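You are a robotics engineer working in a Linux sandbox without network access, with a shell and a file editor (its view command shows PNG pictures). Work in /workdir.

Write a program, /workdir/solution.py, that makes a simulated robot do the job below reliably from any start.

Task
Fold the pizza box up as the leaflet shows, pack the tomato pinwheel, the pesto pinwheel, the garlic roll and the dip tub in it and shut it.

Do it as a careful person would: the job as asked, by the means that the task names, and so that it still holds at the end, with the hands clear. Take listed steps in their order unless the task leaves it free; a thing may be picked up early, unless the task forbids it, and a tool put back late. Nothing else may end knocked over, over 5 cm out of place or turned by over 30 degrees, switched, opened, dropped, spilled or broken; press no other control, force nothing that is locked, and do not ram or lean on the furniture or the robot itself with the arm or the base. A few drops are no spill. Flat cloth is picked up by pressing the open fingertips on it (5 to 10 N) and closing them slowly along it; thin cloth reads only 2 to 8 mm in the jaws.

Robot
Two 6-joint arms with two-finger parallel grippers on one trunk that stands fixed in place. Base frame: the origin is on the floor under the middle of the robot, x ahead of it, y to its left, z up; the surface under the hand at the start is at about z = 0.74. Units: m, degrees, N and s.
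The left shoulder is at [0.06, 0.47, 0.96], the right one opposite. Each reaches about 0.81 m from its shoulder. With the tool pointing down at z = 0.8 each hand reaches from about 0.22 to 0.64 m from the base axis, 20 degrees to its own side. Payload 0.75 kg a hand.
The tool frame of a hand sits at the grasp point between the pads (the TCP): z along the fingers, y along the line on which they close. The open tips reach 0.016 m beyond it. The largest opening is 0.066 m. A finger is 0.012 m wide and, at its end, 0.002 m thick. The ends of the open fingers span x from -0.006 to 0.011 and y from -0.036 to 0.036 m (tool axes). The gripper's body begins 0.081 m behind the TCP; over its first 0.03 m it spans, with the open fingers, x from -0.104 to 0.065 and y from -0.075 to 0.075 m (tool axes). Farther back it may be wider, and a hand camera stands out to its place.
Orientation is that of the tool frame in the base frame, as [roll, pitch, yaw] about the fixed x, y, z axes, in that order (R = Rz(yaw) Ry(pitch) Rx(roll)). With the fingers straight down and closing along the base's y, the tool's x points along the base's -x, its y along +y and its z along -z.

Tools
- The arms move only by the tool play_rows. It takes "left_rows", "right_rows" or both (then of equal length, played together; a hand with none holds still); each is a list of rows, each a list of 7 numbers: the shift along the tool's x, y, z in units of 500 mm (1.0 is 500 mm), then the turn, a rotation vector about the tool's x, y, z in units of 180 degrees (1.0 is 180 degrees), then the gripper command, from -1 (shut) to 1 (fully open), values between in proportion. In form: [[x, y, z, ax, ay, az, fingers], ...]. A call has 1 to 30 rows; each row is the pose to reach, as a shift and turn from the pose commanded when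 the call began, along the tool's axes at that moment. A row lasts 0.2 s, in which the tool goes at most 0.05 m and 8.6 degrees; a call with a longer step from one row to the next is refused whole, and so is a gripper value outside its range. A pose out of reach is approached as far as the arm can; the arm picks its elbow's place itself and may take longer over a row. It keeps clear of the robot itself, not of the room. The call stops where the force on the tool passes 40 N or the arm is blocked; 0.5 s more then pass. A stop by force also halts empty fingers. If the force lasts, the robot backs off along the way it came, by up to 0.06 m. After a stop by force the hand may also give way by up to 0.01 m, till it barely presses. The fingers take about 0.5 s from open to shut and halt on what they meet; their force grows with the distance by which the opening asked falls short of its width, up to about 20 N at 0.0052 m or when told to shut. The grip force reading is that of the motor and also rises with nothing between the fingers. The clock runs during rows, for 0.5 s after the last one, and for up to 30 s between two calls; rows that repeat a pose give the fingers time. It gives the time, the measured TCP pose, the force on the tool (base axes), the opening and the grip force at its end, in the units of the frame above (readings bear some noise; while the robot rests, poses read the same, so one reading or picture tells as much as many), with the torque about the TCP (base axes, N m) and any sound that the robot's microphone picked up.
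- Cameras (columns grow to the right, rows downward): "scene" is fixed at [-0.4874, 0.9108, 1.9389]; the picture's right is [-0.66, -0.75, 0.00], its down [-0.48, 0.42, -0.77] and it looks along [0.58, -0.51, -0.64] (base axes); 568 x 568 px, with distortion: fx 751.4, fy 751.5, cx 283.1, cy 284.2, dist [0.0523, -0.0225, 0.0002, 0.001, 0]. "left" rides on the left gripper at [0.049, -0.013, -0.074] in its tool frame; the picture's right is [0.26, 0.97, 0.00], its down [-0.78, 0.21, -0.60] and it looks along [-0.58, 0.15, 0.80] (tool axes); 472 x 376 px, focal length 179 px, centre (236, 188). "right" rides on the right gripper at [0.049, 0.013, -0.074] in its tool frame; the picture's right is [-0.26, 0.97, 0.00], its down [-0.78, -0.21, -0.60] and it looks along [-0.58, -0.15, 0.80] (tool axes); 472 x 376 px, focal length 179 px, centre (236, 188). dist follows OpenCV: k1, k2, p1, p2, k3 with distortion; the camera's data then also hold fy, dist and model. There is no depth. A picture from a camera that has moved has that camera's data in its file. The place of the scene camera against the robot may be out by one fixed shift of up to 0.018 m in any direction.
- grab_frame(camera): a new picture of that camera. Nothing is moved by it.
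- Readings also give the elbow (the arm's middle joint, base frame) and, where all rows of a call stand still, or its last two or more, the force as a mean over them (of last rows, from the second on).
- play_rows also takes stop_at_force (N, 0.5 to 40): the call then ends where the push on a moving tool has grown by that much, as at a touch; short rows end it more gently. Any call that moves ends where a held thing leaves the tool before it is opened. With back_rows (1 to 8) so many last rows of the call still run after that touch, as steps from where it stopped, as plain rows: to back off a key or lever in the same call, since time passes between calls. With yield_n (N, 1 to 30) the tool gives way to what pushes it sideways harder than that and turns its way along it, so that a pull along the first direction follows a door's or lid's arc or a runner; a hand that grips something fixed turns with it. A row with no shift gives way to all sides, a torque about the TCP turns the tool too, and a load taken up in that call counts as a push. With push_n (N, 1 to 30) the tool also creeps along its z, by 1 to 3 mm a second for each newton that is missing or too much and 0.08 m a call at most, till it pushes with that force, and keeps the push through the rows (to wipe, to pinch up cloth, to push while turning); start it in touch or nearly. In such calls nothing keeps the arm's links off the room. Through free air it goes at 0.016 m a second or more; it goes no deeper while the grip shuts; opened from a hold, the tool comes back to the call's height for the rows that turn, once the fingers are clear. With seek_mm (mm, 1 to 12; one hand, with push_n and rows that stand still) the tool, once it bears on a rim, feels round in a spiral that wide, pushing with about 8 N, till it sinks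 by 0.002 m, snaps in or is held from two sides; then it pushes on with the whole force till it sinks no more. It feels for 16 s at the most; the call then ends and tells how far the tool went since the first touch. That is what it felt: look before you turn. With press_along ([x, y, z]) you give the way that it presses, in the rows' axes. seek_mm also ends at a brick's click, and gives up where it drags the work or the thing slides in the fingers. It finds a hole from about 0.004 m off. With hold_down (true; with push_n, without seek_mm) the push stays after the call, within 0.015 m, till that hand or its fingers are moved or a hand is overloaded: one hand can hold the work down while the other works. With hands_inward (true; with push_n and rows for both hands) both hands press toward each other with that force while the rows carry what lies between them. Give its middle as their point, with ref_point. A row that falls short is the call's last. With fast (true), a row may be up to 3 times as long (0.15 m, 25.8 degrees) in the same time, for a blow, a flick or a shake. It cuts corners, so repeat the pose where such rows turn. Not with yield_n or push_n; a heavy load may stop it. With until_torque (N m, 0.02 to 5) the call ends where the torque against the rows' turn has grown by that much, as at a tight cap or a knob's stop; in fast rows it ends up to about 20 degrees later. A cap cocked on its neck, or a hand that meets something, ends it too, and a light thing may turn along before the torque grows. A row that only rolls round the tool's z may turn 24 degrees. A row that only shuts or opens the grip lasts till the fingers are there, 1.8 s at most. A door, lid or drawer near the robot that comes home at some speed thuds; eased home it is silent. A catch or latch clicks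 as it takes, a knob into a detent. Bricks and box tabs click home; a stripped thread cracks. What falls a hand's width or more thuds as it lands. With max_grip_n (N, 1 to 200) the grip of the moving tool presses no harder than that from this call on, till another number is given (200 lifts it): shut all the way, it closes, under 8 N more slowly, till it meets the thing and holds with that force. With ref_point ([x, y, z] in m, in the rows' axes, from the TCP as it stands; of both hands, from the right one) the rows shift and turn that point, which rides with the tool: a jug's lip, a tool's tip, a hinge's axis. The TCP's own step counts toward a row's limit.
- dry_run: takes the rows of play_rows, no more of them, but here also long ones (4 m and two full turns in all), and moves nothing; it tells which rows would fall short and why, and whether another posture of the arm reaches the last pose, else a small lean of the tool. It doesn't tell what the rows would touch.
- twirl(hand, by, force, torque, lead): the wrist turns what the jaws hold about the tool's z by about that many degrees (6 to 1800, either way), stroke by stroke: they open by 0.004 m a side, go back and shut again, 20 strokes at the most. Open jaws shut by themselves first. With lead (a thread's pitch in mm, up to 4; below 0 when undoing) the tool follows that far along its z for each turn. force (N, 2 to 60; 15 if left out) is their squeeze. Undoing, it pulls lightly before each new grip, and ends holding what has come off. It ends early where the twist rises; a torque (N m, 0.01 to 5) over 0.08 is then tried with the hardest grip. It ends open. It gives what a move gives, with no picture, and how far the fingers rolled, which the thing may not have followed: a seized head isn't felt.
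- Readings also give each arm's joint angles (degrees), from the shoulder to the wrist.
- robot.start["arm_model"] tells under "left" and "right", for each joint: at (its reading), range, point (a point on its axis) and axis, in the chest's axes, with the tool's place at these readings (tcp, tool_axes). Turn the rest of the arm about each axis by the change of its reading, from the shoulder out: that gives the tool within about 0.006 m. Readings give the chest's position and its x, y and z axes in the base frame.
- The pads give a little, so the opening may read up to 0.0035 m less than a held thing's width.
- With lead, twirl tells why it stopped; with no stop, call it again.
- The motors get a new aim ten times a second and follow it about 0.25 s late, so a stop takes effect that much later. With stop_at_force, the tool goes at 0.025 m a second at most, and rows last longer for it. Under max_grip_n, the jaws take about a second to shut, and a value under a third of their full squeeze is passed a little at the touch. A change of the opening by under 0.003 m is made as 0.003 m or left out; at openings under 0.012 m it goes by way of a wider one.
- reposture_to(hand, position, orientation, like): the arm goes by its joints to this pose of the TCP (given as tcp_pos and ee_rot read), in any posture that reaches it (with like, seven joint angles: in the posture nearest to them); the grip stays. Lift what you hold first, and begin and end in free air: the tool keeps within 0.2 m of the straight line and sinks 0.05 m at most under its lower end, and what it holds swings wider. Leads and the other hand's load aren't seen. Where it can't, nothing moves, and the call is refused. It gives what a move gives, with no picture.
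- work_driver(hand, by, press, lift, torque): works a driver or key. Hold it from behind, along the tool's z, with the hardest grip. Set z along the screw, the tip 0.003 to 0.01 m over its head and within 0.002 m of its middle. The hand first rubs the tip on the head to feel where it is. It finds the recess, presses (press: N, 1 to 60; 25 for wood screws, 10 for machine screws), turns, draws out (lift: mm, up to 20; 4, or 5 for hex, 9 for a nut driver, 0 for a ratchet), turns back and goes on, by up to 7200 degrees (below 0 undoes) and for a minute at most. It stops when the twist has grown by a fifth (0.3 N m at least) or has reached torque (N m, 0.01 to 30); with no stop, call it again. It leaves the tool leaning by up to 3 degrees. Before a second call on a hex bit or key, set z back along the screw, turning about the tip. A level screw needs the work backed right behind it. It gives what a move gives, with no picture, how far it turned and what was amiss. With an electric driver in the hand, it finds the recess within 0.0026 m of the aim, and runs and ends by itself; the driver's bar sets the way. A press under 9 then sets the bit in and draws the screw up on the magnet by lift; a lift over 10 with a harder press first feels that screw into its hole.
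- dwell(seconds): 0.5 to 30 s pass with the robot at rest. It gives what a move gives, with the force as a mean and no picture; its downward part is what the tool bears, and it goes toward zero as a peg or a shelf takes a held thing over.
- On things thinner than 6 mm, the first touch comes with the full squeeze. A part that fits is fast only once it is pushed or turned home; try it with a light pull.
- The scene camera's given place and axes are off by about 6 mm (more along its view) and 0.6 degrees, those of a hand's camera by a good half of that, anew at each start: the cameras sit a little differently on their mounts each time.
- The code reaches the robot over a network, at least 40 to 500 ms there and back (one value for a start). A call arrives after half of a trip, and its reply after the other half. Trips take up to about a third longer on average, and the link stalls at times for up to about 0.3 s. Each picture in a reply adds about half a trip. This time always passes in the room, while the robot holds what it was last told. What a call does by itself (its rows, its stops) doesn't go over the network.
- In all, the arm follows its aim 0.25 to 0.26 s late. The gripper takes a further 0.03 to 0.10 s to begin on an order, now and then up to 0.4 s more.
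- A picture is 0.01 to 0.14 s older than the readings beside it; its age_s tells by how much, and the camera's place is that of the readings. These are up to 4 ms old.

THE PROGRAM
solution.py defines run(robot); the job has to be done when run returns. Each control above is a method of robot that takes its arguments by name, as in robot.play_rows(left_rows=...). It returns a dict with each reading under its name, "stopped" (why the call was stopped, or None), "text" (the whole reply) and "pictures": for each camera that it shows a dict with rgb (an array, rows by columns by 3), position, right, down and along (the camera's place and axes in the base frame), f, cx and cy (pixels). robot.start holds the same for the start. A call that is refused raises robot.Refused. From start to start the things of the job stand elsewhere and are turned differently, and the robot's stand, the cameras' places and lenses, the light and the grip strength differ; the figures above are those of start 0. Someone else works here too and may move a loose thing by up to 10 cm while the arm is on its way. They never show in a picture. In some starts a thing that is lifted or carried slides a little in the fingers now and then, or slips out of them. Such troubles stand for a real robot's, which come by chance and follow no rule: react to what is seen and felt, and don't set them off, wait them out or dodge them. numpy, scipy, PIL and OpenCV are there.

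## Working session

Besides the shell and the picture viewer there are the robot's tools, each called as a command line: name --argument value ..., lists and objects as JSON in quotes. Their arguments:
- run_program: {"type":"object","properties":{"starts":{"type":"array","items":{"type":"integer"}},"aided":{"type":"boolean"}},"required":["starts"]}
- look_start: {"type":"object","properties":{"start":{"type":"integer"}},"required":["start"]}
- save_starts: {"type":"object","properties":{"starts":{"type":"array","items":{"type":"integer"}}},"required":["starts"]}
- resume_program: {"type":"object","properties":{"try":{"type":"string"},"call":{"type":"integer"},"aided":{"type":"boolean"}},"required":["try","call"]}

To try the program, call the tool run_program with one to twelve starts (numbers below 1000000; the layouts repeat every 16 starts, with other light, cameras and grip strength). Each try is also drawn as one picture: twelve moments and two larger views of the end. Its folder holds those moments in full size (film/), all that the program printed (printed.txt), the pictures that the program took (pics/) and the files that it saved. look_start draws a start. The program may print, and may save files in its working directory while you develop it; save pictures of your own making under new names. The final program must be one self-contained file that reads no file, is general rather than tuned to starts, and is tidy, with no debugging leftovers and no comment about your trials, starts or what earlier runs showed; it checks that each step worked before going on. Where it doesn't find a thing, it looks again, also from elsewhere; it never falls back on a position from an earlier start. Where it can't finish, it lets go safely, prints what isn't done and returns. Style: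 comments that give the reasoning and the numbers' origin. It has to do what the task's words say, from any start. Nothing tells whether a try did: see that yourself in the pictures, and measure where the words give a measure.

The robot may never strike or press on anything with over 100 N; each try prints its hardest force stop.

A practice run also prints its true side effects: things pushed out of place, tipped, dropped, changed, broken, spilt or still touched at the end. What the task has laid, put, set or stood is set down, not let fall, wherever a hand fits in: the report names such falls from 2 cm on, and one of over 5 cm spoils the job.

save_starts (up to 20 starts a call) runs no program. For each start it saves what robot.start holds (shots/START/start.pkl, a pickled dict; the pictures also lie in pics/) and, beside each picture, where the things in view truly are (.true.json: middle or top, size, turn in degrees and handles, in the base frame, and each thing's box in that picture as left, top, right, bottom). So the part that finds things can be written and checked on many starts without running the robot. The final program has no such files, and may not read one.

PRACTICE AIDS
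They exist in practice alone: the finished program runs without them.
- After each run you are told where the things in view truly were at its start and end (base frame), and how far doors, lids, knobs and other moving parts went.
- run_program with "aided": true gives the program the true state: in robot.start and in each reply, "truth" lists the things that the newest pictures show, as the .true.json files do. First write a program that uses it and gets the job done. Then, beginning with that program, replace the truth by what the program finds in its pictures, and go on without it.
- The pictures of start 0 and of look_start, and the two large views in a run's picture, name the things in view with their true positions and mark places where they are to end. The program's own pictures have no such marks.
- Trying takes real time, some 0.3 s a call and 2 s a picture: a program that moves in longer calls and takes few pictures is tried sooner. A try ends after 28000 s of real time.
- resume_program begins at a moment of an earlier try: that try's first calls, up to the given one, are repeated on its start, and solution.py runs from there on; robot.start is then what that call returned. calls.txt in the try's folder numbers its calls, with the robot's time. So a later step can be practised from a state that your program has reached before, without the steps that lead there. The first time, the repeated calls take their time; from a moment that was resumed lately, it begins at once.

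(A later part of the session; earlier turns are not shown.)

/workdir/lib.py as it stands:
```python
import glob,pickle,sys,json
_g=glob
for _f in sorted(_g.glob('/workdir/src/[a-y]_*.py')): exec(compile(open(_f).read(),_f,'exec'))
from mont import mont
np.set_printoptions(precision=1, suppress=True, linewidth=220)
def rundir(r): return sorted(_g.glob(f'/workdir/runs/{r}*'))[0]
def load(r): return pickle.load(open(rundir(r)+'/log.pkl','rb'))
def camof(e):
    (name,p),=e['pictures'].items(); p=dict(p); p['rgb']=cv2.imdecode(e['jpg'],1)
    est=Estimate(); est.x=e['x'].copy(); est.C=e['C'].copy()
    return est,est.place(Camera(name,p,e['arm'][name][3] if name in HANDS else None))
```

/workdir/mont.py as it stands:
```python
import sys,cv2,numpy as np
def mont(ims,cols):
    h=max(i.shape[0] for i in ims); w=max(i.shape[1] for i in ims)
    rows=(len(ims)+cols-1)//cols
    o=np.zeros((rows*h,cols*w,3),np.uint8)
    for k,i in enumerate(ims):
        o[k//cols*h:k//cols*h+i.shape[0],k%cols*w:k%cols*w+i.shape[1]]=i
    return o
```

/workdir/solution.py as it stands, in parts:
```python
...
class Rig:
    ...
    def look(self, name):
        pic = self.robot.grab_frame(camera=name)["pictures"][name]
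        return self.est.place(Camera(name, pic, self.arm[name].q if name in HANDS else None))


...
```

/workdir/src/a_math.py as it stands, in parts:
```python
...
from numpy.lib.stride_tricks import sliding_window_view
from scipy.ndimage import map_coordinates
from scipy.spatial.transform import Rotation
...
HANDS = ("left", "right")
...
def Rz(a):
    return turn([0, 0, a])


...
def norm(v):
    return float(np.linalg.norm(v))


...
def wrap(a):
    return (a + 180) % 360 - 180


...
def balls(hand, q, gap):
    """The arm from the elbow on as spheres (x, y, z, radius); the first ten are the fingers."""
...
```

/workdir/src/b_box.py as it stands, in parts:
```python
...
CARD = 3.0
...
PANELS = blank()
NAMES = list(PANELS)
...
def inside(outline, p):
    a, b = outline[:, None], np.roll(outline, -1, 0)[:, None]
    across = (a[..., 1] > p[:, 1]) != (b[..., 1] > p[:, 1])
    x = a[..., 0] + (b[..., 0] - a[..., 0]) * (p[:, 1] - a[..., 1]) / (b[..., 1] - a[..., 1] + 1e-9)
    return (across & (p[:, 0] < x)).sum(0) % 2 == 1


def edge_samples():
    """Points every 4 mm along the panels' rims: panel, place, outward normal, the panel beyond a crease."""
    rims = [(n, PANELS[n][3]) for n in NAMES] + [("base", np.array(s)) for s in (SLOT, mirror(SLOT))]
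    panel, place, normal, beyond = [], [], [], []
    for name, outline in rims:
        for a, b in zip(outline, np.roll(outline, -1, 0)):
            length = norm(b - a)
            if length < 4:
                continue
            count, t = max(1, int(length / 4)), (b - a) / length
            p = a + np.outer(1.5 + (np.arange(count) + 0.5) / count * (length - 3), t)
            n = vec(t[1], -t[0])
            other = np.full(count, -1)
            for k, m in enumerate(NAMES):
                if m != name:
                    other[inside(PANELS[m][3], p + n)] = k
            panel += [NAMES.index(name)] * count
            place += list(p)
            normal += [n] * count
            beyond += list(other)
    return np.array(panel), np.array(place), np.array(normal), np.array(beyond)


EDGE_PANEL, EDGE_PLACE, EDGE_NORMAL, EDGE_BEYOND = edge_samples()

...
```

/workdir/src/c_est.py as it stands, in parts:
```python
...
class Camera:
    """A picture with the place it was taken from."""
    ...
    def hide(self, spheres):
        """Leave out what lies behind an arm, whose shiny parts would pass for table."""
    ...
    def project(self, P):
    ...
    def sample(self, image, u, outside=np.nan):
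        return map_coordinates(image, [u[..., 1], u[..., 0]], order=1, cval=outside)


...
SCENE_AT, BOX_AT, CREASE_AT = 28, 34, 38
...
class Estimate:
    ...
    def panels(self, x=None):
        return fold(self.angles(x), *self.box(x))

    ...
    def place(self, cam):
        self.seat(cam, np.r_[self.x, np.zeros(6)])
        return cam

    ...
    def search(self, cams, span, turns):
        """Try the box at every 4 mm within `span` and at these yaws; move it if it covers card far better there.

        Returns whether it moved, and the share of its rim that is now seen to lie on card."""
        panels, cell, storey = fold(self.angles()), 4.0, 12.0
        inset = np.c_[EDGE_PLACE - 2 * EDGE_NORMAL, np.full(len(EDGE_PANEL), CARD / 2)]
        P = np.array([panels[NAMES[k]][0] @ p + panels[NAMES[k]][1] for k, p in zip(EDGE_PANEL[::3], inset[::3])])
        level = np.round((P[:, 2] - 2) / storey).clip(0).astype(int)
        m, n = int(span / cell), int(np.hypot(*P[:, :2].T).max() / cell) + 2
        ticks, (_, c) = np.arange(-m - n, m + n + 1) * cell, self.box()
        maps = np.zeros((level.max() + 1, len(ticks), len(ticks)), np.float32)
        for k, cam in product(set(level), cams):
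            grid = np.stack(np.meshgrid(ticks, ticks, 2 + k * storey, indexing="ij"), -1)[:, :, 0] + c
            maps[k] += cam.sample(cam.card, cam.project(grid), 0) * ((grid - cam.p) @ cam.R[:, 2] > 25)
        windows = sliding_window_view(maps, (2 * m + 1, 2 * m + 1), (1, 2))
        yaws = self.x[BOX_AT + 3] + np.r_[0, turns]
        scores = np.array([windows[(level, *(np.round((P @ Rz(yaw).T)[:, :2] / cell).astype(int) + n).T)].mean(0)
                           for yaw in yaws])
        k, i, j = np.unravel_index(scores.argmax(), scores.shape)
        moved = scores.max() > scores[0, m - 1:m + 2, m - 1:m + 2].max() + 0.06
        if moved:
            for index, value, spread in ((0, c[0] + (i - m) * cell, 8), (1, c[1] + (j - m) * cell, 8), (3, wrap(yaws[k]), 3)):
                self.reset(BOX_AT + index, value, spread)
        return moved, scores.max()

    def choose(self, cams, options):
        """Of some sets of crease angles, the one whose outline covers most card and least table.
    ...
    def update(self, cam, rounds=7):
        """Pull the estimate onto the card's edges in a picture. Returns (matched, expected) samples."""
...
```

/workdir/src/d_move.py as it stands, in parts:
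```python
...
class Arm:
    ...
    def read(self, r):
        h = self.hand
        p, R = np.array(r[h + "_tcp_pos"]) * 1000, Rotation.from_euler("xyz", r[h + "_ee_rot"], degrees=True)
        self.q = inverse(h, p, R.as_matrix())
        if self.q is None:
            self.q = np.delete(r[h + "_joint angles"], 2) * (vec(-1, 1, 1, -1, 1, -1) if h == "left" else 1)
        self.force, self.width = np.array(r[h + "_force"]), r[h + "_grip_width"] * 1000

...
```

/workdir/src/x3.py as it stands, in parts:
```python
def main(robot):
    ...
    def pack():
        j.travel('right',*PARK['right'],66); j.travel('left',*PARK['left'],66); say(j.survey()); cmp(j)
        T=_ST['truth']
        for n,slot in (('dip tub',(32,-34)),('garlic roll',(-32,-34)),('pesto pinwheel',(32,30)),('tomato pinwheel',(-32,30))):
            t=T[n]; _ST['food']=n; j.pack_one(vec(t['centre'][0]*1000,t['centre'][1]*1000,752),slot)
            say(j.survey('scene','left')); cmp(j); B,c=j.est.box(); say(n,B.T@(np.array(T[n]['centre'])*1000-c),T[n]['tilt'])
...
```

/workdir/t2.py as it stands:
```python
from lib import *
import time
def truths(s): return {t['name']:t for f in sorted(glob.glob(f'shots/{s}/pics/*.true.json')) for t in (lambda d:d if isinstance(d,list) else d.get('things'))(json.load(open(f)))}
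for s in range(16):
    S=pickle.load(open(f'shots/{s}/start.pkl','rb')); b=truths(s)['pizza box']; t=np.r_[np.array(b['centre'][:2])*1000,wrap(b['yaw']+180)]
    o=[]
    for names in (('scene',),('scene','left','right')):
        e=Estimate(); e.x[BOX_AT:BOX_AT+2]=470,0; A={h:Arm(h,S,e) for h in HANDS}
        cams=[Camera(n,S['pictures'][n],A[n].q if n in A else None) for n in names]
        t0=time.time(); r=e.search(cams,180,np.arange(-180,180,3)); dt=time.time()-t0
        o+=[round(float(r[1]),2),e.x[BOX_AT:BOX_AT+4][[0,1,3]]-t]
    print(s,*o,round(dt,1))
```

```bash
cd /workdir; python3 - <<'E'
s=open('src/c_est.py').read()
s=s.replace('''        inset = np.c_[EDGE_PLACE - 2 * EDGE_NORMAL, np.full(len(EDGE_PANEL), CARD / 2)]
        P = np.array([panels[NAMES[k]][0] @ p + panels[NAMES[k]][1] for k, p in zip(EDGE_PANEL[::3], inset[::3])])
''','''        P = np.concatenate([FACES[name] @ R.T + t for name, (R, t) in panels.items()])
''').replace("the share of its rim that is now seen to lie on card","the share of its area that is now seen on card, summed over the cameras")
open('src/c_est.py','w').write(s)
s=open('src/b_box.py').read()
s=s.replace('''def edge_samples():''','''def face_samples():
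    """Points spread evenly over each panel, from a 10 mm lattice that is askew to its edges."""
    P = np.array([(x, y, CARD / 2) for x, y in product(range(-380, 380, 10), repeat=2)]) @ Rz(31.7).T
    return {name: P[inside(panel[3], P)] for name, panel in PANELS.items()}


def edge_samples():''').replace("EDGE_PANEL, EDGE_PLACE, EDGE_NORMAL, EDGE_BEYOND = edge_samples()","FACES = face_samples()\nEDGE_PANEL, EDGE_PLACE, EDGE_NORMAL, EDGE_BEYOND = edge_samples()")
open('src/b_box.py','w').write(s)
E
OMP_NUM_THREADS=1 python3 t2.py
```

```text
0 0.55 [ 1. -5. -1.] 1.29 [-11.  -9.   2.] 2.0
1 0.98 [-15.  -2.  -2.] 2.0 [-15.  -2.  -2.] 2.1
2 0.96 [ 5. -7.  0.] 1.95 [ 5. -7.  0.] 2.0
3 0.74 [-6. 46. -1.] 1.6 [6. 6. 2.] 1.7
4 0.92 [-14.  -8.   0.] 1.64 [ -6. -12.   0.] 1.6
5 0.53 [ 13. -12.   2.] 1.62 [ 9. -4. -1.] 1.8
6 0.95 [ -1. -26.  -1.] 1.96 [ -1. -22.  -1.] 1.6
7 0.34 [16. 12. -3.] 1.39 [-8.  0. -3.] 1.6
8 0.57 [-8. 13.  0.] 1.89 [-12.  13.   0.] 1.6
9 0.74 [-20.   0.   2.] 2.05 [-4. -4. -1.] 1.8
10 0.86 [-66.  36.   0.] 1.42 [-62.  36.   0.] 2.0
11 0.65 [ 3. 24.  1.] 1.74 [-5. 12.  1.] 1.7
12 0.97 [-10.  18.   1.] 2.06 [-6. -6. -2.] 1.8
13 0.97 [-10.  17.   1.] 1.89 [-10.   9.   1.] 1.8
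14 0.55 [13. -6.  0.] 1.55 [ 1. -6. -3.] 1.7
15 0.96 [-8.  3. -1.] 1.92 [-8.  7. -1.] 1.6
```

```bash
cd /workdir; cat >> lib.py <<'E'
SHORT={'right side':'near','left side':'far','right front ear':'near front ear','left front ear':'far front ear','right back ear':'near back ear','left back ear':'far back ear','front wall':'front','wall top':'top','inner wall':'inner','back wall':'back','lid':'lid','lid flap':'flap','right lid wing':'near wing','left lid wing':'far wing'}
def surveys(r):
    """groups of consecutive pictures: (call, est before, cams, truth dict)"""
    L=load(r); T={}; out=[]; grp=[]
    for e in L+[{}]:
        if 'jpg' not in e and grp:
            est=camof(grp[0])[0]; cams=[]
            for g in grp:
                c=est.place(camof(g)[1]); cams.append(c)
                for h in HANDS:
                    if h!=c.name: c.hide(balls(h,g['arm'][h][3],g[h+'_grip_width']*1000 if h+'_grip_width' in g else 66))
            out.append((grp[0]['call'],est,cams,dict(T))); grp=[]
        for t in e.get('truth',[]) or []:
            n=t['name'].replace('pizza box ',''); T[SHORT.get(n,n)]=t
        if 'jpg' in e: grp.append(e)
    return out
def perr(e,T):
    b=T['pizza box']; return e.x[BOX_AT:BOX_AT+4][[0,1,3]]-np.r_[np.array(b['centre'][:2])*1000,wrap(b['yaw']+180)]
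E
cat > t2.py <<'E'
from lib import *
import copy,time
for r in ('018','034','035','038','039','041'):
  for call,e0,cams,T in surveys(r):
    if len(cams)<2: continue
    o=[]
    for cm in (999,50):
        CREASE_MIN=cm; e=copy.deepcopy(e0); [e.place(c) for c in cams]
        if cm==50: t0=time.time(); mv=e.search(cams,120,np.arange(-30,31,3)); o+=[('JUMP' if mv[0] else '    ')+' %.2f'%mv[1]]
        f=[e.update(c) for c in cams]; o+=[perr(e,T)]
    print(r,call,perr(e0,T),*o,' '.join('%d/%d'%x for x in f))
print(time.time()-t0)
E
OMP_NUM_THREADS=1 python3 t2.py
```

```text
018 68 [ 2. -2.  0.] [ 3.3 -1.8 -0.5]      2.05 [ 3.3 -1.8 -0.5] 270/357 75/77 237/281
018 77 [-5.7 -1.8  0.5] [ 2.4 -1.1  0.2]      1.66 [ 2.4 -1.1  0.2] 179/301 106/158 147/194
018 87 [ 1.4 -1.1 -0.8] [ 1.1 -1.  -0.7]      1.54 [ 1.1 -1.  -0.7] 100/243 80/139 148/175
034 95 [ 2. -1. -1.] [ 1.8 -1.6 -0.6]      1.90 [ 1.8 -1.6 -0.6] 181/298 88/97 140/176
034 107 [ 1.6 -2.5  0.5] [ 1.6 -2.5  0.5]      2.18 [ 1.6 -2.5  0.5] 90/271 62/69 40/206
034 121 [ 4. -4.  2.] [ 2.5 -0.5  0.1] JUMP 2.16 [ 2.5 -0.4  0.1] 184/209 117/131 82/119
035 127 [ 2.4 -1.6  0.1] [ 2.2 -1.   0.1]      1.68 [ 2.2 -1.   0.1] 198/224 81/112 5/15
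035 135 [ 4.2 -1.   0.1] [ 3.7 -0.7  0.1]      1.16 [ 3.7 -0.7  0.1] 116/189 67/140 3/13
035 145 [1. 1. 0.] [ 1.7 -0.3 -0.1]      1.57 [ 1.7 -0.3 -0.1] 169/206 60/74 3/15
035 150 [ 3.4  0.7 -0.1] [ 3.2  0.4 -0. ]      1.90 [ 3.2  0.4 -0. ] 138/206 86/100 0/51
035 161 [ 1.3  0.4 -0. ] [1.5 0.5 0. ]      1.86 [1.5 0.5 0. ] 132/167 58/66 0/33
035 167 [4. 2. 0.] [2.5 0.2 0.1]      1.82 [2.5 0.2 0.1] 157/182 37/60 8/28
035 183 [ 1. -2.  0.] [ 1.9 -0.2 -0.4]      1.66 [ 1.9 -0.2 -0.4] 154/259 140/143 177/185
035 191 [ 2. -2.  0.] [ 3.5 -2.  -0.4]      1.45 [ 3.5 -2.  -0.4] 191/259 32/53 149/185
035 201 [ 3.7 -3.2 -0.4] [ 1.9 -0.9 -0.2]      1.62 [ 1.9 -0.9 -0.2] 177/253 123/125 148/176
035 218 [-0.5 -2.6 -1.2] [ 2.9 -1.3 -0.6]      1.83 [ 2.9 -1.3 -0.6] 292/335 40/120 99/142
035 227 [ 1. -1.  0.] [2.  0.1 0.3]      1.58 [2.  0.1 0.3] 211/318 72/73 139/250
035 244 [ 2.8 -2.1  1.3] [ 1.5 -0.9 -0.3]      1.45 [ 1.5 -0.9 -0.3] 151/233 65/80 93/138
038 244 [ 2.8 -2.1  1.3] [ 1.4 -0.8 -0.3]      1.29 [ 1.4 -0.8 -0.3] 144/233 69/81 124/127
038 259 [ 2.1 -3.  -0.3] [ 2.2 -1.  -0.6]      1.85 [ 2.2 -1.  -0.6] 255/311 91/138 74/112
038 270 [ 1.7 -0.8 -0.3] [ 1.6 -0.8 -0.3]      0.87 [ 1.6 -0.8 -0.3] 184/271 53/66
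038 280 [ 1.7 -0.8 -0.3] [ 1.7 -0.9 -0.3]      1.01 [ 1.7 -0.9 -0.3] 183/245 96/117
038 290 [-0.4 -1.9 -0.3] [-0.1 -1.7 -0.3]      0.90 [-0.1 -1.7 -0.3] 172/305 30/34
038 300 [ 1.8 -1.8 -0.3] [ 1.8 -1.6 -0.3]      0.90 [ 1.8 -1.6 -0.3] 164/230 91/101
038 307 [ 1. -6.  1.] [0.8 1.8 0.2]      2.16 [0.8 1.8 0.2] 224/275 10/33 104/162
038 317 [ 27.9  -5.  -21.2] [ 27.7  -4.3 -20.2] JUMP 1.58 [ 3.7 -0.4  1.6] 43/124 33/64 23/99
039 260 [ 2.1 -1.8 -0.3] [ 2.3 -0.8 -0.6]      1.80 [ 2.3 -0.8 -0.6] 185/226 68/120 117/146
039 271 [ 2.3 -0.7 -0.5] [ 2.1 -0.6 -0.5]      0.87 [ 2.1 -0.6 -0.5] 133/224 53/69
039 281 [ 2.1 -0.5 -0.5] [ 2.  -0.6 -0.5]      1.00 [ 2.  -0.6 -0.5] 120/184 95/123
039 291 [-1.9 -2.6  0.5] [-1.5 -2.6  0.5]      0.89 [-1.5 -2.6  0.5] 119/259 6/34
039 301 [ 1.1 -2.5 -0.5] [ 1.1 -2.3 -0.5]      0.91 [ 1.1 -2.3 -0.5] 105/184 54/94
039 308 [-3. -6.  0.] [ 1.1 -3.5  0.2]      2.29 [ 1.1 -3.5  0.2] 191/226 13/56 126/172
039 318 [  3.2 -12.5  -0.8] [ 1.8 -3.9  0.5] JUMP 2.02 [ 0.9  1.7 -0.4] 127/182 58/115 45/121
039 326 [  3.7 -13.4   0.1] [ 2.4 -5.6  0.7] JUMP 2.11 [1.3 1.1 0. ] 125/172 50/122 44/123
041 317 [ 2.8 -3.7 -0.5] [ 1.3  0.8 -0.6]      2.03 [ 1.3  0.8 -0.6] 132/191 107/141 35/93
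041 327 [1.8 3.9 0.3] [ 1.7 -0.7  0.3]      2.09 [ 1.7 -0.7  0.3] 146/205 149/189 19/114
0.5728375911712646
```

```bash
cd /workdir; cat > t2.py <<'E'
from lib import *
import copy,time
np.set_printoptions(precision=0)
def show(r,call,names,angles):
  for c,e,cams,T in surveys(r):
    if c!=call: continue
    e.search(cams,120,np.arange(-30,31,3)); [e.update(k) for k in cams]
    for n in names:
        t0=time.time(); e.choose(cams,[{n:a} for a in (0,*angles)]); s=e.scores[1:]
        print(r,call,n.ljust(15),'%3.0f'%T[n]['now'],(s-s.max()).astype(int),round(time.time()-t0,2))
A=range(0,111,10)
show('018',68,['far','near'],A); show('018',77,['far','near'],A); show('018',87,['far','near'],A)
E=['near back ear','far back ear','near front ear','far front ear']
for r,c in (('034',95),('034',107),('034',121),('035',135),('035',145)): show(r,c,E,A)
show('035',161,['front','top'],A);show('035',183,['front'],A)
for c in (201,218,227,244): show('035',c,['near wing','far wing','flap'],A)
show('038',259,['near wing','far wing','flap'],A)
show('035',201,['back'],range(0,14,2)); show('038',259,['back'],range(0,14,2))
show('041',317,['lid','flap'],A);show('041',327,['lid'],range(50,95,5))
E
OMP_NUM_THREADS=1 python3 t2.py
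```

```text
018 68 far              77 [-13467 -11398  -9466  -7433  -5313  -3149  -1160      0  -2539  -8004 -11256 -15470] 0.15
018 68 near              1 [     0  -2349  -6482 -11373 -16684 -22453 -26736 -29391 -30701 -30807 -30493 -29659] 0.14
018 77 far              78 [-20546 -16840 -13297  -9903  -7030  -4263  -2125   -613      0   -697  -2498  -5187] 0.11
018 77 near             11 [ -1218      0  -2172  -5363  -9156 -13594 -15576 -17510 -18202 -18074 -20128 -23907] 0.11
018 87 far              78 [-9992 -7530 -5554 -3682 -1962 -1489 -1072  -458     0 -2147 -5226 -9035] 0.1
018 87 near             77 [-18861 -17632 -15653 -13350 -10510  -7180  -3434   -295      0   -676  -2429  -5229] 0.1
034 95 near back ear    -1 [    0  -441  -846 -1204 -1473 -1639 -1737 -1709 -1620 -1372  -999  -475] 0.1
034 95 far back ear     -0 [ -361     0   -50  -167  -392  -731 -1483 -2431 -3383 -4262 -4387 -4579] 0.1
034 95 near front ear   -1 [   0 -319 -384 -358 -334 -262 -243 -234 -245 -241 -250 -250] 0.1
034 95 far front ear    -1 [    0 -1129 -1646 -2076 -2405 -2596 -2586 -2526 -2462 -2463 -2656 -2970] 0.1
034 107 near back ear    93 [-1243  -709  -336  -193  -276  -382  -405  -377  -218     0   -89  -560] 0.1
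034 107 far back ear     -0 [  -13     0  -485 -1159 -1970 -2789 -3652 -4463 -4589 -4657 -4780 -4960] 0.1
034 107 near front ear   -1 [-141 -230 -378 -413 -469 -521 -561 -581 -526 -384 -168    0] 0.1
034 107 far front ear    -1 [    0  -924 -1408 -1832 -2095 -2320 -2414 -2418 -2302 -2189 -2114 -2339] 0.1
034 121 near back ear    93 [-2725 -2574 -2539 -2600 -2387 -1163  -326  -254  -151     0   -19  -252] 0.1
034 121 far back ear     93 [-1588  -755  -464  -409  -336  -275  -227  -172   -98   -22     0   -71] 0.1
034 121 near front ear   -1 [-974 -443  -86    0   -8  -21  -34  -65  -95 -126 -208 -543] 0.1
034 121 far front ear    -0 [    0  -413  -737  -992 -1280 -1511 -1602 -1666 -1708 -1778 -1827 -1767] 0.1
035 135 near back ear    93 [-48 -10   0  -2   0   0   0   0   0   0   0   0] 0.1
035 135 far back ear     88 [-3277 -1333  -702  -714  -714  -670  -620  -583  -551  -523  -282     0] 0.1
035 135 near front ear   82 [-1575 -1318  -888  -603  -428  -309  -166   -52     0   -54  -167  -293] 0.1
035 135 far front ear    -0 [ -106     0   -24   -72  -108  -324  -653 -1004 -1370 -1770 -1924 -1963] 0.1
035 145 near back ear    93 [-41 -39 -31 -27 -22 -17  -7  -2  -4   0  -2   0] 0.1
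035 145 far back ear     85 [-2111  -317   -75   -75   -75   -70   -59   -28     0     0   -26   -74] 0.1
035 145 near front ear   82 [-1226  -741  -569  -421  -277  -161   -65   -26     0   -52  -189  -432] 0.1
035 145 far front ear    80 [-1789 -1610 -1266  -719  -409  -311  -222  -146   -79   -15     0   -46] 0.1
035 161 front            41 [-20991 -16501  -9775  -2700      0  -6495  -8050  -8841 -10048 -11157 -11882 -12362] 0.1
035 161 top               1 [    0 -3075 -3734 -3952 -4079 -4270 -4478 -4501 -4272 -3814 -3861 -5356] 0.13
035 183 front            90 [-11165 -11528 -11589 -11391 -10872  -9745  -7882  -5593  -2497      0   -607   -625] 0.1
035 201 near wing         0 [    0  -353 -1158 -2143 -3254 -4643 -6212 -6779 -6750 -6746 -6744 -6743] 0.12
035 201 far wing          0 [     0  -2837  -5879  -8645 -10791 -12303 -13347 -14082 -14258 -13712 -12401 -10321] 0.13
035 201 flap              1 [     0  -1579  -3554  -5649  -7746  -9772 -10904 -10764 -10701 -10734 -10547 -10296] 0.13
035 218 near wing        94 [-19013 -18192 -16540 -14301 -11496  -8220  -4657  -1164      0     -4     -4     -4] 0.13
035 218 far wing          1 [    0  -235  -415  -580  -718  -787  -803 -1153 -1666 -2219 -2870 -3535] 0.13
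035 218 flap              1 [    0 -1169 -2483 -3820 -5197 -6307 -6878 -6563 -6261 -6783 -7479 -8275] 0.13
035 227 near wing        94 [-5325 -4929 -4340 -3533 -2501 -1226  -312   -14     0  -332  -895 -1136] 0.11
035 227 far wing          1 [     0   -706  -1746  -2965  -4329  -5848  -7557  -9211  -9646 -10134 -10731 -11394] 0.1
035 227 flap              1 [    0  -540  -996 -1273 -1341 -1333 -1140  -863 -1017 -1581 -2275 -3029] 0.1
035 244 near wing        94 [-4587 -4555 -4440 -4096 -3466 -2618 -1607 -1006  -516     0 -1790 -4773] 0.1
035 244 far wing         95 [-2341 -2227 -2436 -2753 -3117 -3164 -2939 -2301 -1328     0  -363 -2291] 0.09
035 244 flap              1 [    0  -758 -1896 -3064 -4083 -5197 -6250 -6000 -6320 -7042 -7847 -8816] 0.09
038 259 near wing        94 [-6122 -5866 -5577 -5034 -4322 -3513 -2682 -2459 -2459 -1779     0     0] 0.1
038 259 far wing         95 [-4715 -5197 -5473 -5605 -5543 -5303 -4726 -3490 -1913     0 -1156 -3461] 0.09
038 259 flap             71 [-6790 -5795 -4263 -2343 -1028  -670  -605     0  -206  -962 -1861 -2735] 0.1
035 201 back              8 [-15950 -11616  -6610  -1200      0  -6968 -14643] 0.06
038 259 back              7 [ -5462  -2655   -581      0  -5231 -11381 -18133] 0.06
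041 317 lid              70 [-12203 -11475 -12358 -12038  -8888  -5551  -3629      0  -6605  -8965 -12560 -15171] 0.09
041 317 flap             71 [-1294  -443     0  -169  -220  -206  -150   -94  -132  -130  -130  -130] 0.09
041 327 lid              87 [-9498 -8106 -6728 -5936 -4543 -2771  -173     0  -968] 0.09
```

```bash
cd /workdir; cat > src/c_food.py <<'E'
# ---------------------------------------------------------------- the food

# name: (height of the rings that are looked for, height of its top, width in the jaws)
FOOD = {"tomato pinwheel": (23, 24, 52), "pesto pinwheel": (23, 24, 52),
        "garlic roll": (15, 30, 42), "dip tub": (29, 30, 46)}
FOOD_RADIUS = 27
TABLE, BOARD = 740.0, 752.0


def food_map(cam, name, centre, span, floor):
    """How well each place within `span` of `centre` (a point a mm) looks like the middle of this food.

    The picture is laid onto the level of the food's rings. A filter for circular symmetry finds spiral,
    lid and outline alike and takes no notice of the board's straight grain; colour tells which food it is."""
    ticks = np.arange(-span - 32, span + 33.0)
    grid = np.stack(np.meshgrid(centre[0] + ticks, centre[1] + ticks, floor + FOOD[name][0], indexing="ij"), -1)[:, :, 0]
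    u = cam.project(grid)
    light, red, warm = (cam.sample(c, u, 0) for c in (cam.light, cam.red, cam.warm))
    seen = ((warm > 0.3) | (light > 62)) & ((grid - cam.p) @ cam.R[:, 2] > 25)
    x, y = np.mgrid[-32:33, -32:33]
    radius, radial = np.hypot(x, y), np.exp(-2j * np.arctan2(y, x))

    def mean(image, inner, outer, kernel=1):
        ring = (radius >= inner) & (radius <= outer)
        return fftconvolve(image, ring * kernel / ring.sum(), "valid").real

    def rings(image, faint):
        gx, gy = np.gradient(image)
        return (gx + 1j * gy) ** 2 / (gx * gx + gy * gy + faint ** 2) * binary_erosion(seen, iterations=2)

    by_red, by_light = rings(red, 0.015), rings(np.log(light + 10), 0.02)
    share = np.maximum(mean(seen * 1.0, 0, 18), 0.3)
    redness, warmth = mean(red * seen, 0, 18) / share, mean(warm * seen, 0, 18) / share
    return dict(spiral=mean(by_red, 5, 20, radial), lspiral=mean(by_light, 5, 20, radial), rim=mean(by_red + by_light, 24, 27.5, radial)/2,
                lid=mean(by_red, 17, 22, radial), red=redness, warm=warmth, share=share, white=mean(warm,22,24))


E
sed -i 's/^from scipy.ndimage import map_coordinates/from scipy.ndimage import binary_erosion, map_coordinates\nfrom scipy.signal import fftconvolve/' src/a_math.py
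cat > t2.py <<'E'
from lib import *
np.set_printoptions(precision=2)
def truths(s): return {t['name']:t for f in sorted(glob.glob(f'shots/{s}/pics/*.true.json')) for t in (lambda d:d if isinstance(d,list) else d.get('things'))(json.load(open(f)))}
KEY={'tomato pinwheel':'spiral','pesto pinwheel':'spiral','garlic roll':'rim','dip tub':'lid'}
def rep(tag,cam,T,span):
    for n in FOOD:
        if n not in T: continue
        c=np.array(T[n]['centre'])*1000; u=cam.project(c)
        if not(10<u[0]<460 and 10<u[1]<200): continue
        F=food_map(cam,n,c,span,T[n]['foot_top_z'][0]*1000); i,j=np.unravel_index(F[KEY[n]].argmax(),F['rim'].shape)
        if F['share'][i,j]>.6: out.append((n,f"{tag:8} {n[:6]} {i-span:3} {j-span:3} d={norm(c-cam.p):.0f} "+' '.join(f'{k}={v[i,j]:.2f}' for k,v in F.items())))
out=[]
for call,e,cams,T in surveys('039'):
    if call<303:
      for c in cams:
        if c.name=='left': rep(str(call),c,T,12)
for s in range(0,16,2):
    S=pickle.load(open(f'shots/{s}/start.pkl','rb')); rep('s%d'%s,Camera('left',S['pictures']['left']),truths(s),25)
for n,l in sorted(out,key=lambda x:x[0]): print(l)
E
OMP_NUM_THREADS=1 python3 t2.py
```

```text
260      dip tu   4  -1 d=396 spiral=0.67 lspiral=0.57 rim=0.69 lid=0.97 red=0.83 warm=1.05 share=1.00 white=0.16
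264      dip tu   3   1 d=146 spiral=0.29 lspiral=0.18 rim=0.75 lid=0.84 red=1.00 warm=1.35 share=1.00 white=0.13
271      dip tu   2   1 d=155 spiral=0.29 lspiral=0.20 rim=0.80 lid=0.87 red=1.04 warm=1.42 share=1.00 white=0.08
281      dip tu   1  -1 d=186 spiral=0.29 lspiral=0.23 rim=0.48 lid=0.64 red=0.91 warm=1.19 share=0.90 white=0.15
291      dip tu   3   1 d=182 spiral=0.15 lspiral=0.11 rim=0.39 lid=0.49 red=0.83 warm=1.14 share=0.75 white=0.20
s0       dip tu  10  17 d=367 spiral=0.53 lspiral=0.50 rim=0.42 lid=0.71 red=0.77 warm=0.98 share=1.00 white=0.18
s2       dip tu -14  -1 d=436 spiral=0.60 lspiral=0.47 rim=0.63 lid=0.95 red=0.93 warm=1.22 share=1.00 white=0.17
s4       dip tu   6 -17 d=407 spiral=0.46 lspiral=0.34 rim=0.73 lid=0.96 red=1.02 warm=1.40 share=1.00 white=0.28
s6       dip tu -11 -17 d=423 spiral=0.60 lspiral=0.52 rim=0.67 lid=0.97 red=0.80 warm=1.02 share=1.00 white=0.15
s8       dip tu -11  25 d=482 spiral=0.73 lspiral=0.66 rim=0.64 lid=0.95 red=0.72 warm=0.92 share=1.00 white=0.18
s10      dip tu  10   8 d=417 spiral=0.28 lspiral=0.25 rim=0.31 lid=0.52 red=0.71 warm=0.92 share=0.72 white=0.14
s12      dip tu -12  -6 d=405 spiral=0.61 lspiral=0.49 rim=0.77 lid=0.98 red=0.89 warm=1.14 share=1.00 white=0.14
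s14      dip tu  -2 -13 d=430 spiral=0.57 lspiral=0.43 rim=0.68 lid=0.97 red=0.84 warm=1.06 share=1.00 white=0.14
264      garlic   1   1 d=152 spiral=-0.02 lspiral=0.06 rim=0.33 lid=0.04 red=0.24 warm=0.77 share=0.96 white=0.62
274      garlic   2   0 d=151 spiral=0.04 lspiral=-0.00 rim=0.51 lid=0.05 red=0.28 warm=0.84 share=1.00 white=0.88
281      garlic   1   0 d=159 spiral=0.03 lspiral=0.17 rim=0.51 lid=0.03 red=0.29 warm=0.84 share=1.00 white=0.89
291      garlic   2   1 d=178 spiral=0.03 lspiral=0.19 rim=0.53 lid=0.13 red=0.25 warm=0.78 share=1.00 white=0.86
301      garlic   1  -1 d=179 spiral=-0.07 lspiral=-0.07 rim=0.33 lid=-0.03 red=0.24 warm=0.64 share=0.96 white=0.69
s2       garlic -10  -8 d=423 spiral=0.05 lspiral=0.09 rim=0.47 lid=0.05 red=0.23 warm=0.73 share=1.00 white=0.76
s4       garlic   6 -21 d=402 spiral=-0.01 lspiral=-0.05 rim=0.23 lid=-0.02 red=0.26 warm=0.72 share=0.62 white=0.51
s6       garlic  -8 -20 d=389 spiral=0.04 lspiral=0.06 rim=0.62 lid=0.03 red=0.26 warm=0.81 share=1.00 white=0.81
s8       garlic -10  24 d=439 spiral=0.03 lspiral=0.15 rim=0.53 lid=0.01 red=0.27 warm=0.80 share=1.00 white=0.80
s12      garlic -11  -7 d=392 spiral=0.03 lspiral=0.04 rim=0.46 lid=0.03 red=0.25 warm=0.75 share=1.00 white=0.78
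260      pesto    2   2 d=339 spiral=0.13 lspiral=0.62 rim=0.41 lid=0.13 red=0.27 warm=0.86 share=1.00 white=0.87
284      pesto    5  -1 d=153 spiral=0.63 lspiral=0.75 rim=0.34 lid=0.59 red=0.30 warm=0.94 share=1.00 white=0.89
291      pesto    2  -1 d=163 spiral=0.65 lspiral=0.77 rim=0.35 lid=0.60 red=0.30 warm=0.94 share=1.00 white=0.90
301      pesto    2  -1 d=188 spiral=0.36 lspiral=0.69 rim=0.23 lid=0.36 red=0.32 warm=0.97 share=0.99 white=0.69
s0       pesto    7  13 d=319 spiral=0.14 lspiral=0.34 rim=0.27 lid=0.21 red=0.29 warm=0.87 share=1.00 white=0.86
s2       pesto  -14  -8 d=398 spiral=0.18 lspiral=0.68 rim=0.34 lid=0.17 red=0.26 warm=0.82 share=1.00 white=0.84
s4       pesto    2 -19 d=370 spiral=0.22 lspiral=0.69 rim=0.64 lid=0.24 red=0.29 warm=0.94 share=1.00 white=0.95
s6       pesto   -9 -20 d=370 spiral=0.25 lspiral=0.60 rim=0.26 lid=0.16 red=0.33 warm=0.97 share=1.00 white=0.90
s8       pesto  -13  15 d=428 spiral=0.11 lspiral=0.25 rim=0.21 lid=0.20 red=0.31 warm=0.86 share=1.00 white=0.90
s10      pesto    9  11 d=346 spiral=0.14 lspiral=-0.02 rim=-0.05 lid=0.06 red=0.31 warm=0.81 share=0.98 white=0.41
s12      pesto  -14 -10 d=380 spiral=0.14 lspiral=0.54 rim=0.29 lid=0.19 red=0.28 warm=0.83 share=1.00 white=0.79
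s14      pesto   -3 -13 d=374 spiral=0.24 lspiral=0.69 rim=0.32 lid=0.17 red=0.27 warm=0.87 share=1.00 white=0.85
260      tomato   1   1 d=345 spiral=0.65 lspiral=0.65 rim=0.38 lid=0.63 red=0.41 warm=0.93 share=1.00 white=0.82
284      tomato   3   0 d=166 spiral=0.75 lspiral=0.72 rim=0.28 lid=0.71 red=0.44 warm=0.92 share=1.00 white=0.74
294      tomato   2  -1 d=152 spiral=0.76 lspiral=0.73 rim=0.41 lid=0.73 red=0.49 warm=1.06 share=1.00 white=0.95
301      tomato   1   0 d=162 spiral=0.77 lspiral=0.72 rim=0.49 lid=0.72 red=0.49 warm=1.05 share=1.00 white=0.97
s0       tomato  10   0 d=331 spiral=0.67 lspiral=0.67 rim=0.42 lid=0.66 red=0.42 warm=0.93 share=1.00 white=0.83
s2       tomato -12 -14 d=401 spiral=0.70 lspiral=0.70 rim=0.49 lid=0.69 red=0.41 warm=0.87 share=1.00 white=0.85
s4       tomato   4 -23 d=383 spiral=0.71 lspiral=0.66 rim=0.47 lid=0.76 red=0.48 warm=1.04 share=1.00 white=0.95
s6       tomato -10 -22 d=350 spiral=0.67 lspiral=0.63 rim=0.46 lid=0.74 red=0.47 warm=1.01 share=1.00 white=0.94
s8       tomato  -8  21 d=397 spiral=0.43 lspiral=0.48 rim=0.45 lid=0.54 red=0.43 warm=0.97 share=1.00 white=0.91
s10      tomato   7 -16 d=325 spiral=0.67 lspiral=0.63 rim=0.41 lid=0.71 red=0.47 warm=1.04 share=1.00 white=0.99
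s12      tomato -11  -6 d=384 spiral=0.57 lspiral=0.56 rim=0.31 lid=0.45 red=0.43 warm=0.91 share=0.95 white=0.66
s14      tomato  -3 -14 d=364 spiral=0.71 lspiral=0.71 rim=0.50 lid=0.70 red=0.44 warm=0.96 share=1.00 white=0.91
```

```bash
cd /workdir; python3 - <<'E'
from lib import *
for r,rng in (('035',list(range(173,179))+[186,187,188,189]),('027',range(166,176))):
  for e in load(r):
    if e['call'] in rng:
        T={SHORT.get(t['name'].replace('pizza box ',''),t['name']):t for t in e.get('truth',[])}
        print(r,e['call'],e['fn'],[T[n]['now'] if n in T else None for n in ('front','top','inner')],T.get('pizza box',{}).get('centre'),e.get('left_force'),e.get('left_grip_width'),e.get('heard'))
e=[e for e in load('035') if e['fn']=='grab_frame'][0]; print(list(e))
E
sed -n '/def front_roll/,/def /p' runs/027*/solution.py | head -40
```

```text
035 173 play_rows [88.8, 90.1, 72.1] [0.383, -0.088, 0.744] [8.1, -10.0, -1.9] 0.0182 None
035 174 play_rows [90.5, 75.7, 104.6] [0.383, -0.089, 0.742] [-9.2, 15.2, 7.1] 0.0085 None
035 175 play_rows [89.6, 75.6, 103.3] [0.383, -0.089, 0.742] [0.5, -0.1, -3.9] 0.0297 None
035 176 play_rows [89.6, 75.8, 103.1] [0.383, -0.089, 0.741] [1.2, -1.9, 2.4] 0.0 None
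035 177 play_rows [89.4, 78.9, 100.1] [0.382, -0.088, 0.742] [7.6, -11.9, 24.3] 0.0 None
035 178 play_rows [89.5, 79.4, 99.6] [0.382, -0.088, 0.742] [-0.4, 0.3, -3.7] 0.0 None
035 186 play_rows [89.5, 79.4, 99.6] [0.419, -0.028, 0.741] [0.6, -0.9, 1.9] 0.04 None
035 187 play_rows [89.8, 80.1, 100.4] [0.419, -0.027, 0.741] [0.5, -0.5, 5.8] 0.0085 click, click
035 188 play_rows [89.8, 80.1, 100.4] [0.419, -0.027, 0.741] [-0.4, -0.8, 5.6] 0.0085 None
035 189 play_rows [89.6, 80.0, 100.5] [0.437, 0.056, 0.745] [4.2, -6.8, -4.4] 0.0085 None
027 166 play_rows [89.6, 76.0, 102.9] [0.384, -0.089, 0.741] [0.3, -0.8, -4.4] 0.0302 None
027 167 play_rows [89.6, 76.3, 102.6] [0.384, -0.088, 0.741] [6.8, -9.3, -2.2] 0.0 None
027 168 play_rows [89.7, 78.1, 101.0] [0.384, -0.088, 0.742] [2.9, -2.8, 9.1] 0.0 None
027 169 play_rows [89.5, 79.4, 99.7] [0.384, -0.088, 0.741] [-1.3, 4.4, 8.6] 0.0 None
027 170 play_rows [89.5, 79.6, 99.4] [0.384, -0.088, 0.741] [-1.2, 1.1, 10.9] 0.0 None
027 171 play_rows [89.4, 80.2, 98.8] [0.384, -0.088, 0.742] [5.7, -7.3, 19.1] 0.0 None
027 172 play_rows [89.4, 80.5, 98.5] [0.384, -0.088, 0.742] [6.2, -7.4, 21.9] 0.0 click, click
027 173 play_rows [89.5, 80.5, 98.5] [0.384, -0.088, 0.742] [1.0, -0.4, -3.2] 0.0 None
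027 174 grab_frame [89.5, 80.5, 98.5] [0.384, -0.088, 0.742] None None None
027 175 grab_frame [89.5, 80.5, 98.5] [0.384, -0.088, 0.742] None None None
['stopped', 'taken', 'truth', 'fn', 'call', 'pictures', 'x', 'arm', 'C', 'jpg']
    def front_roll(self):
        outer, path = vec(FX, 88, 15), []
        for top, inner in ((76, 14), (88, 16), (92, 30), (92, 45), (92, 60), (85, 78), (80, 95)):
            p, push = lead(90, top, inner, 4, 9)
            d = p - outer
            R = jaws(-Y, np.clip(atan2(d[2], -d[1]), 2, 38), X, 0)
            path.append((outer + R[:, 1] * (d @ R[:, 1]) / 2, R, min(OPEN, abs(d @ R[:, 1])) * (inner < 85), push * UP - 4 * Y))
        self.slide(8, left=path, rest=4)
        where(self, 'left', 'pinched'); say(truth())
        p, R = self.here("left")
        self.slide(8, left=[(p, R, 30), (p + UP * 60, R)])
        say(truth())


FX = 42


def lead(front, top, inner, force, depth=14):
```

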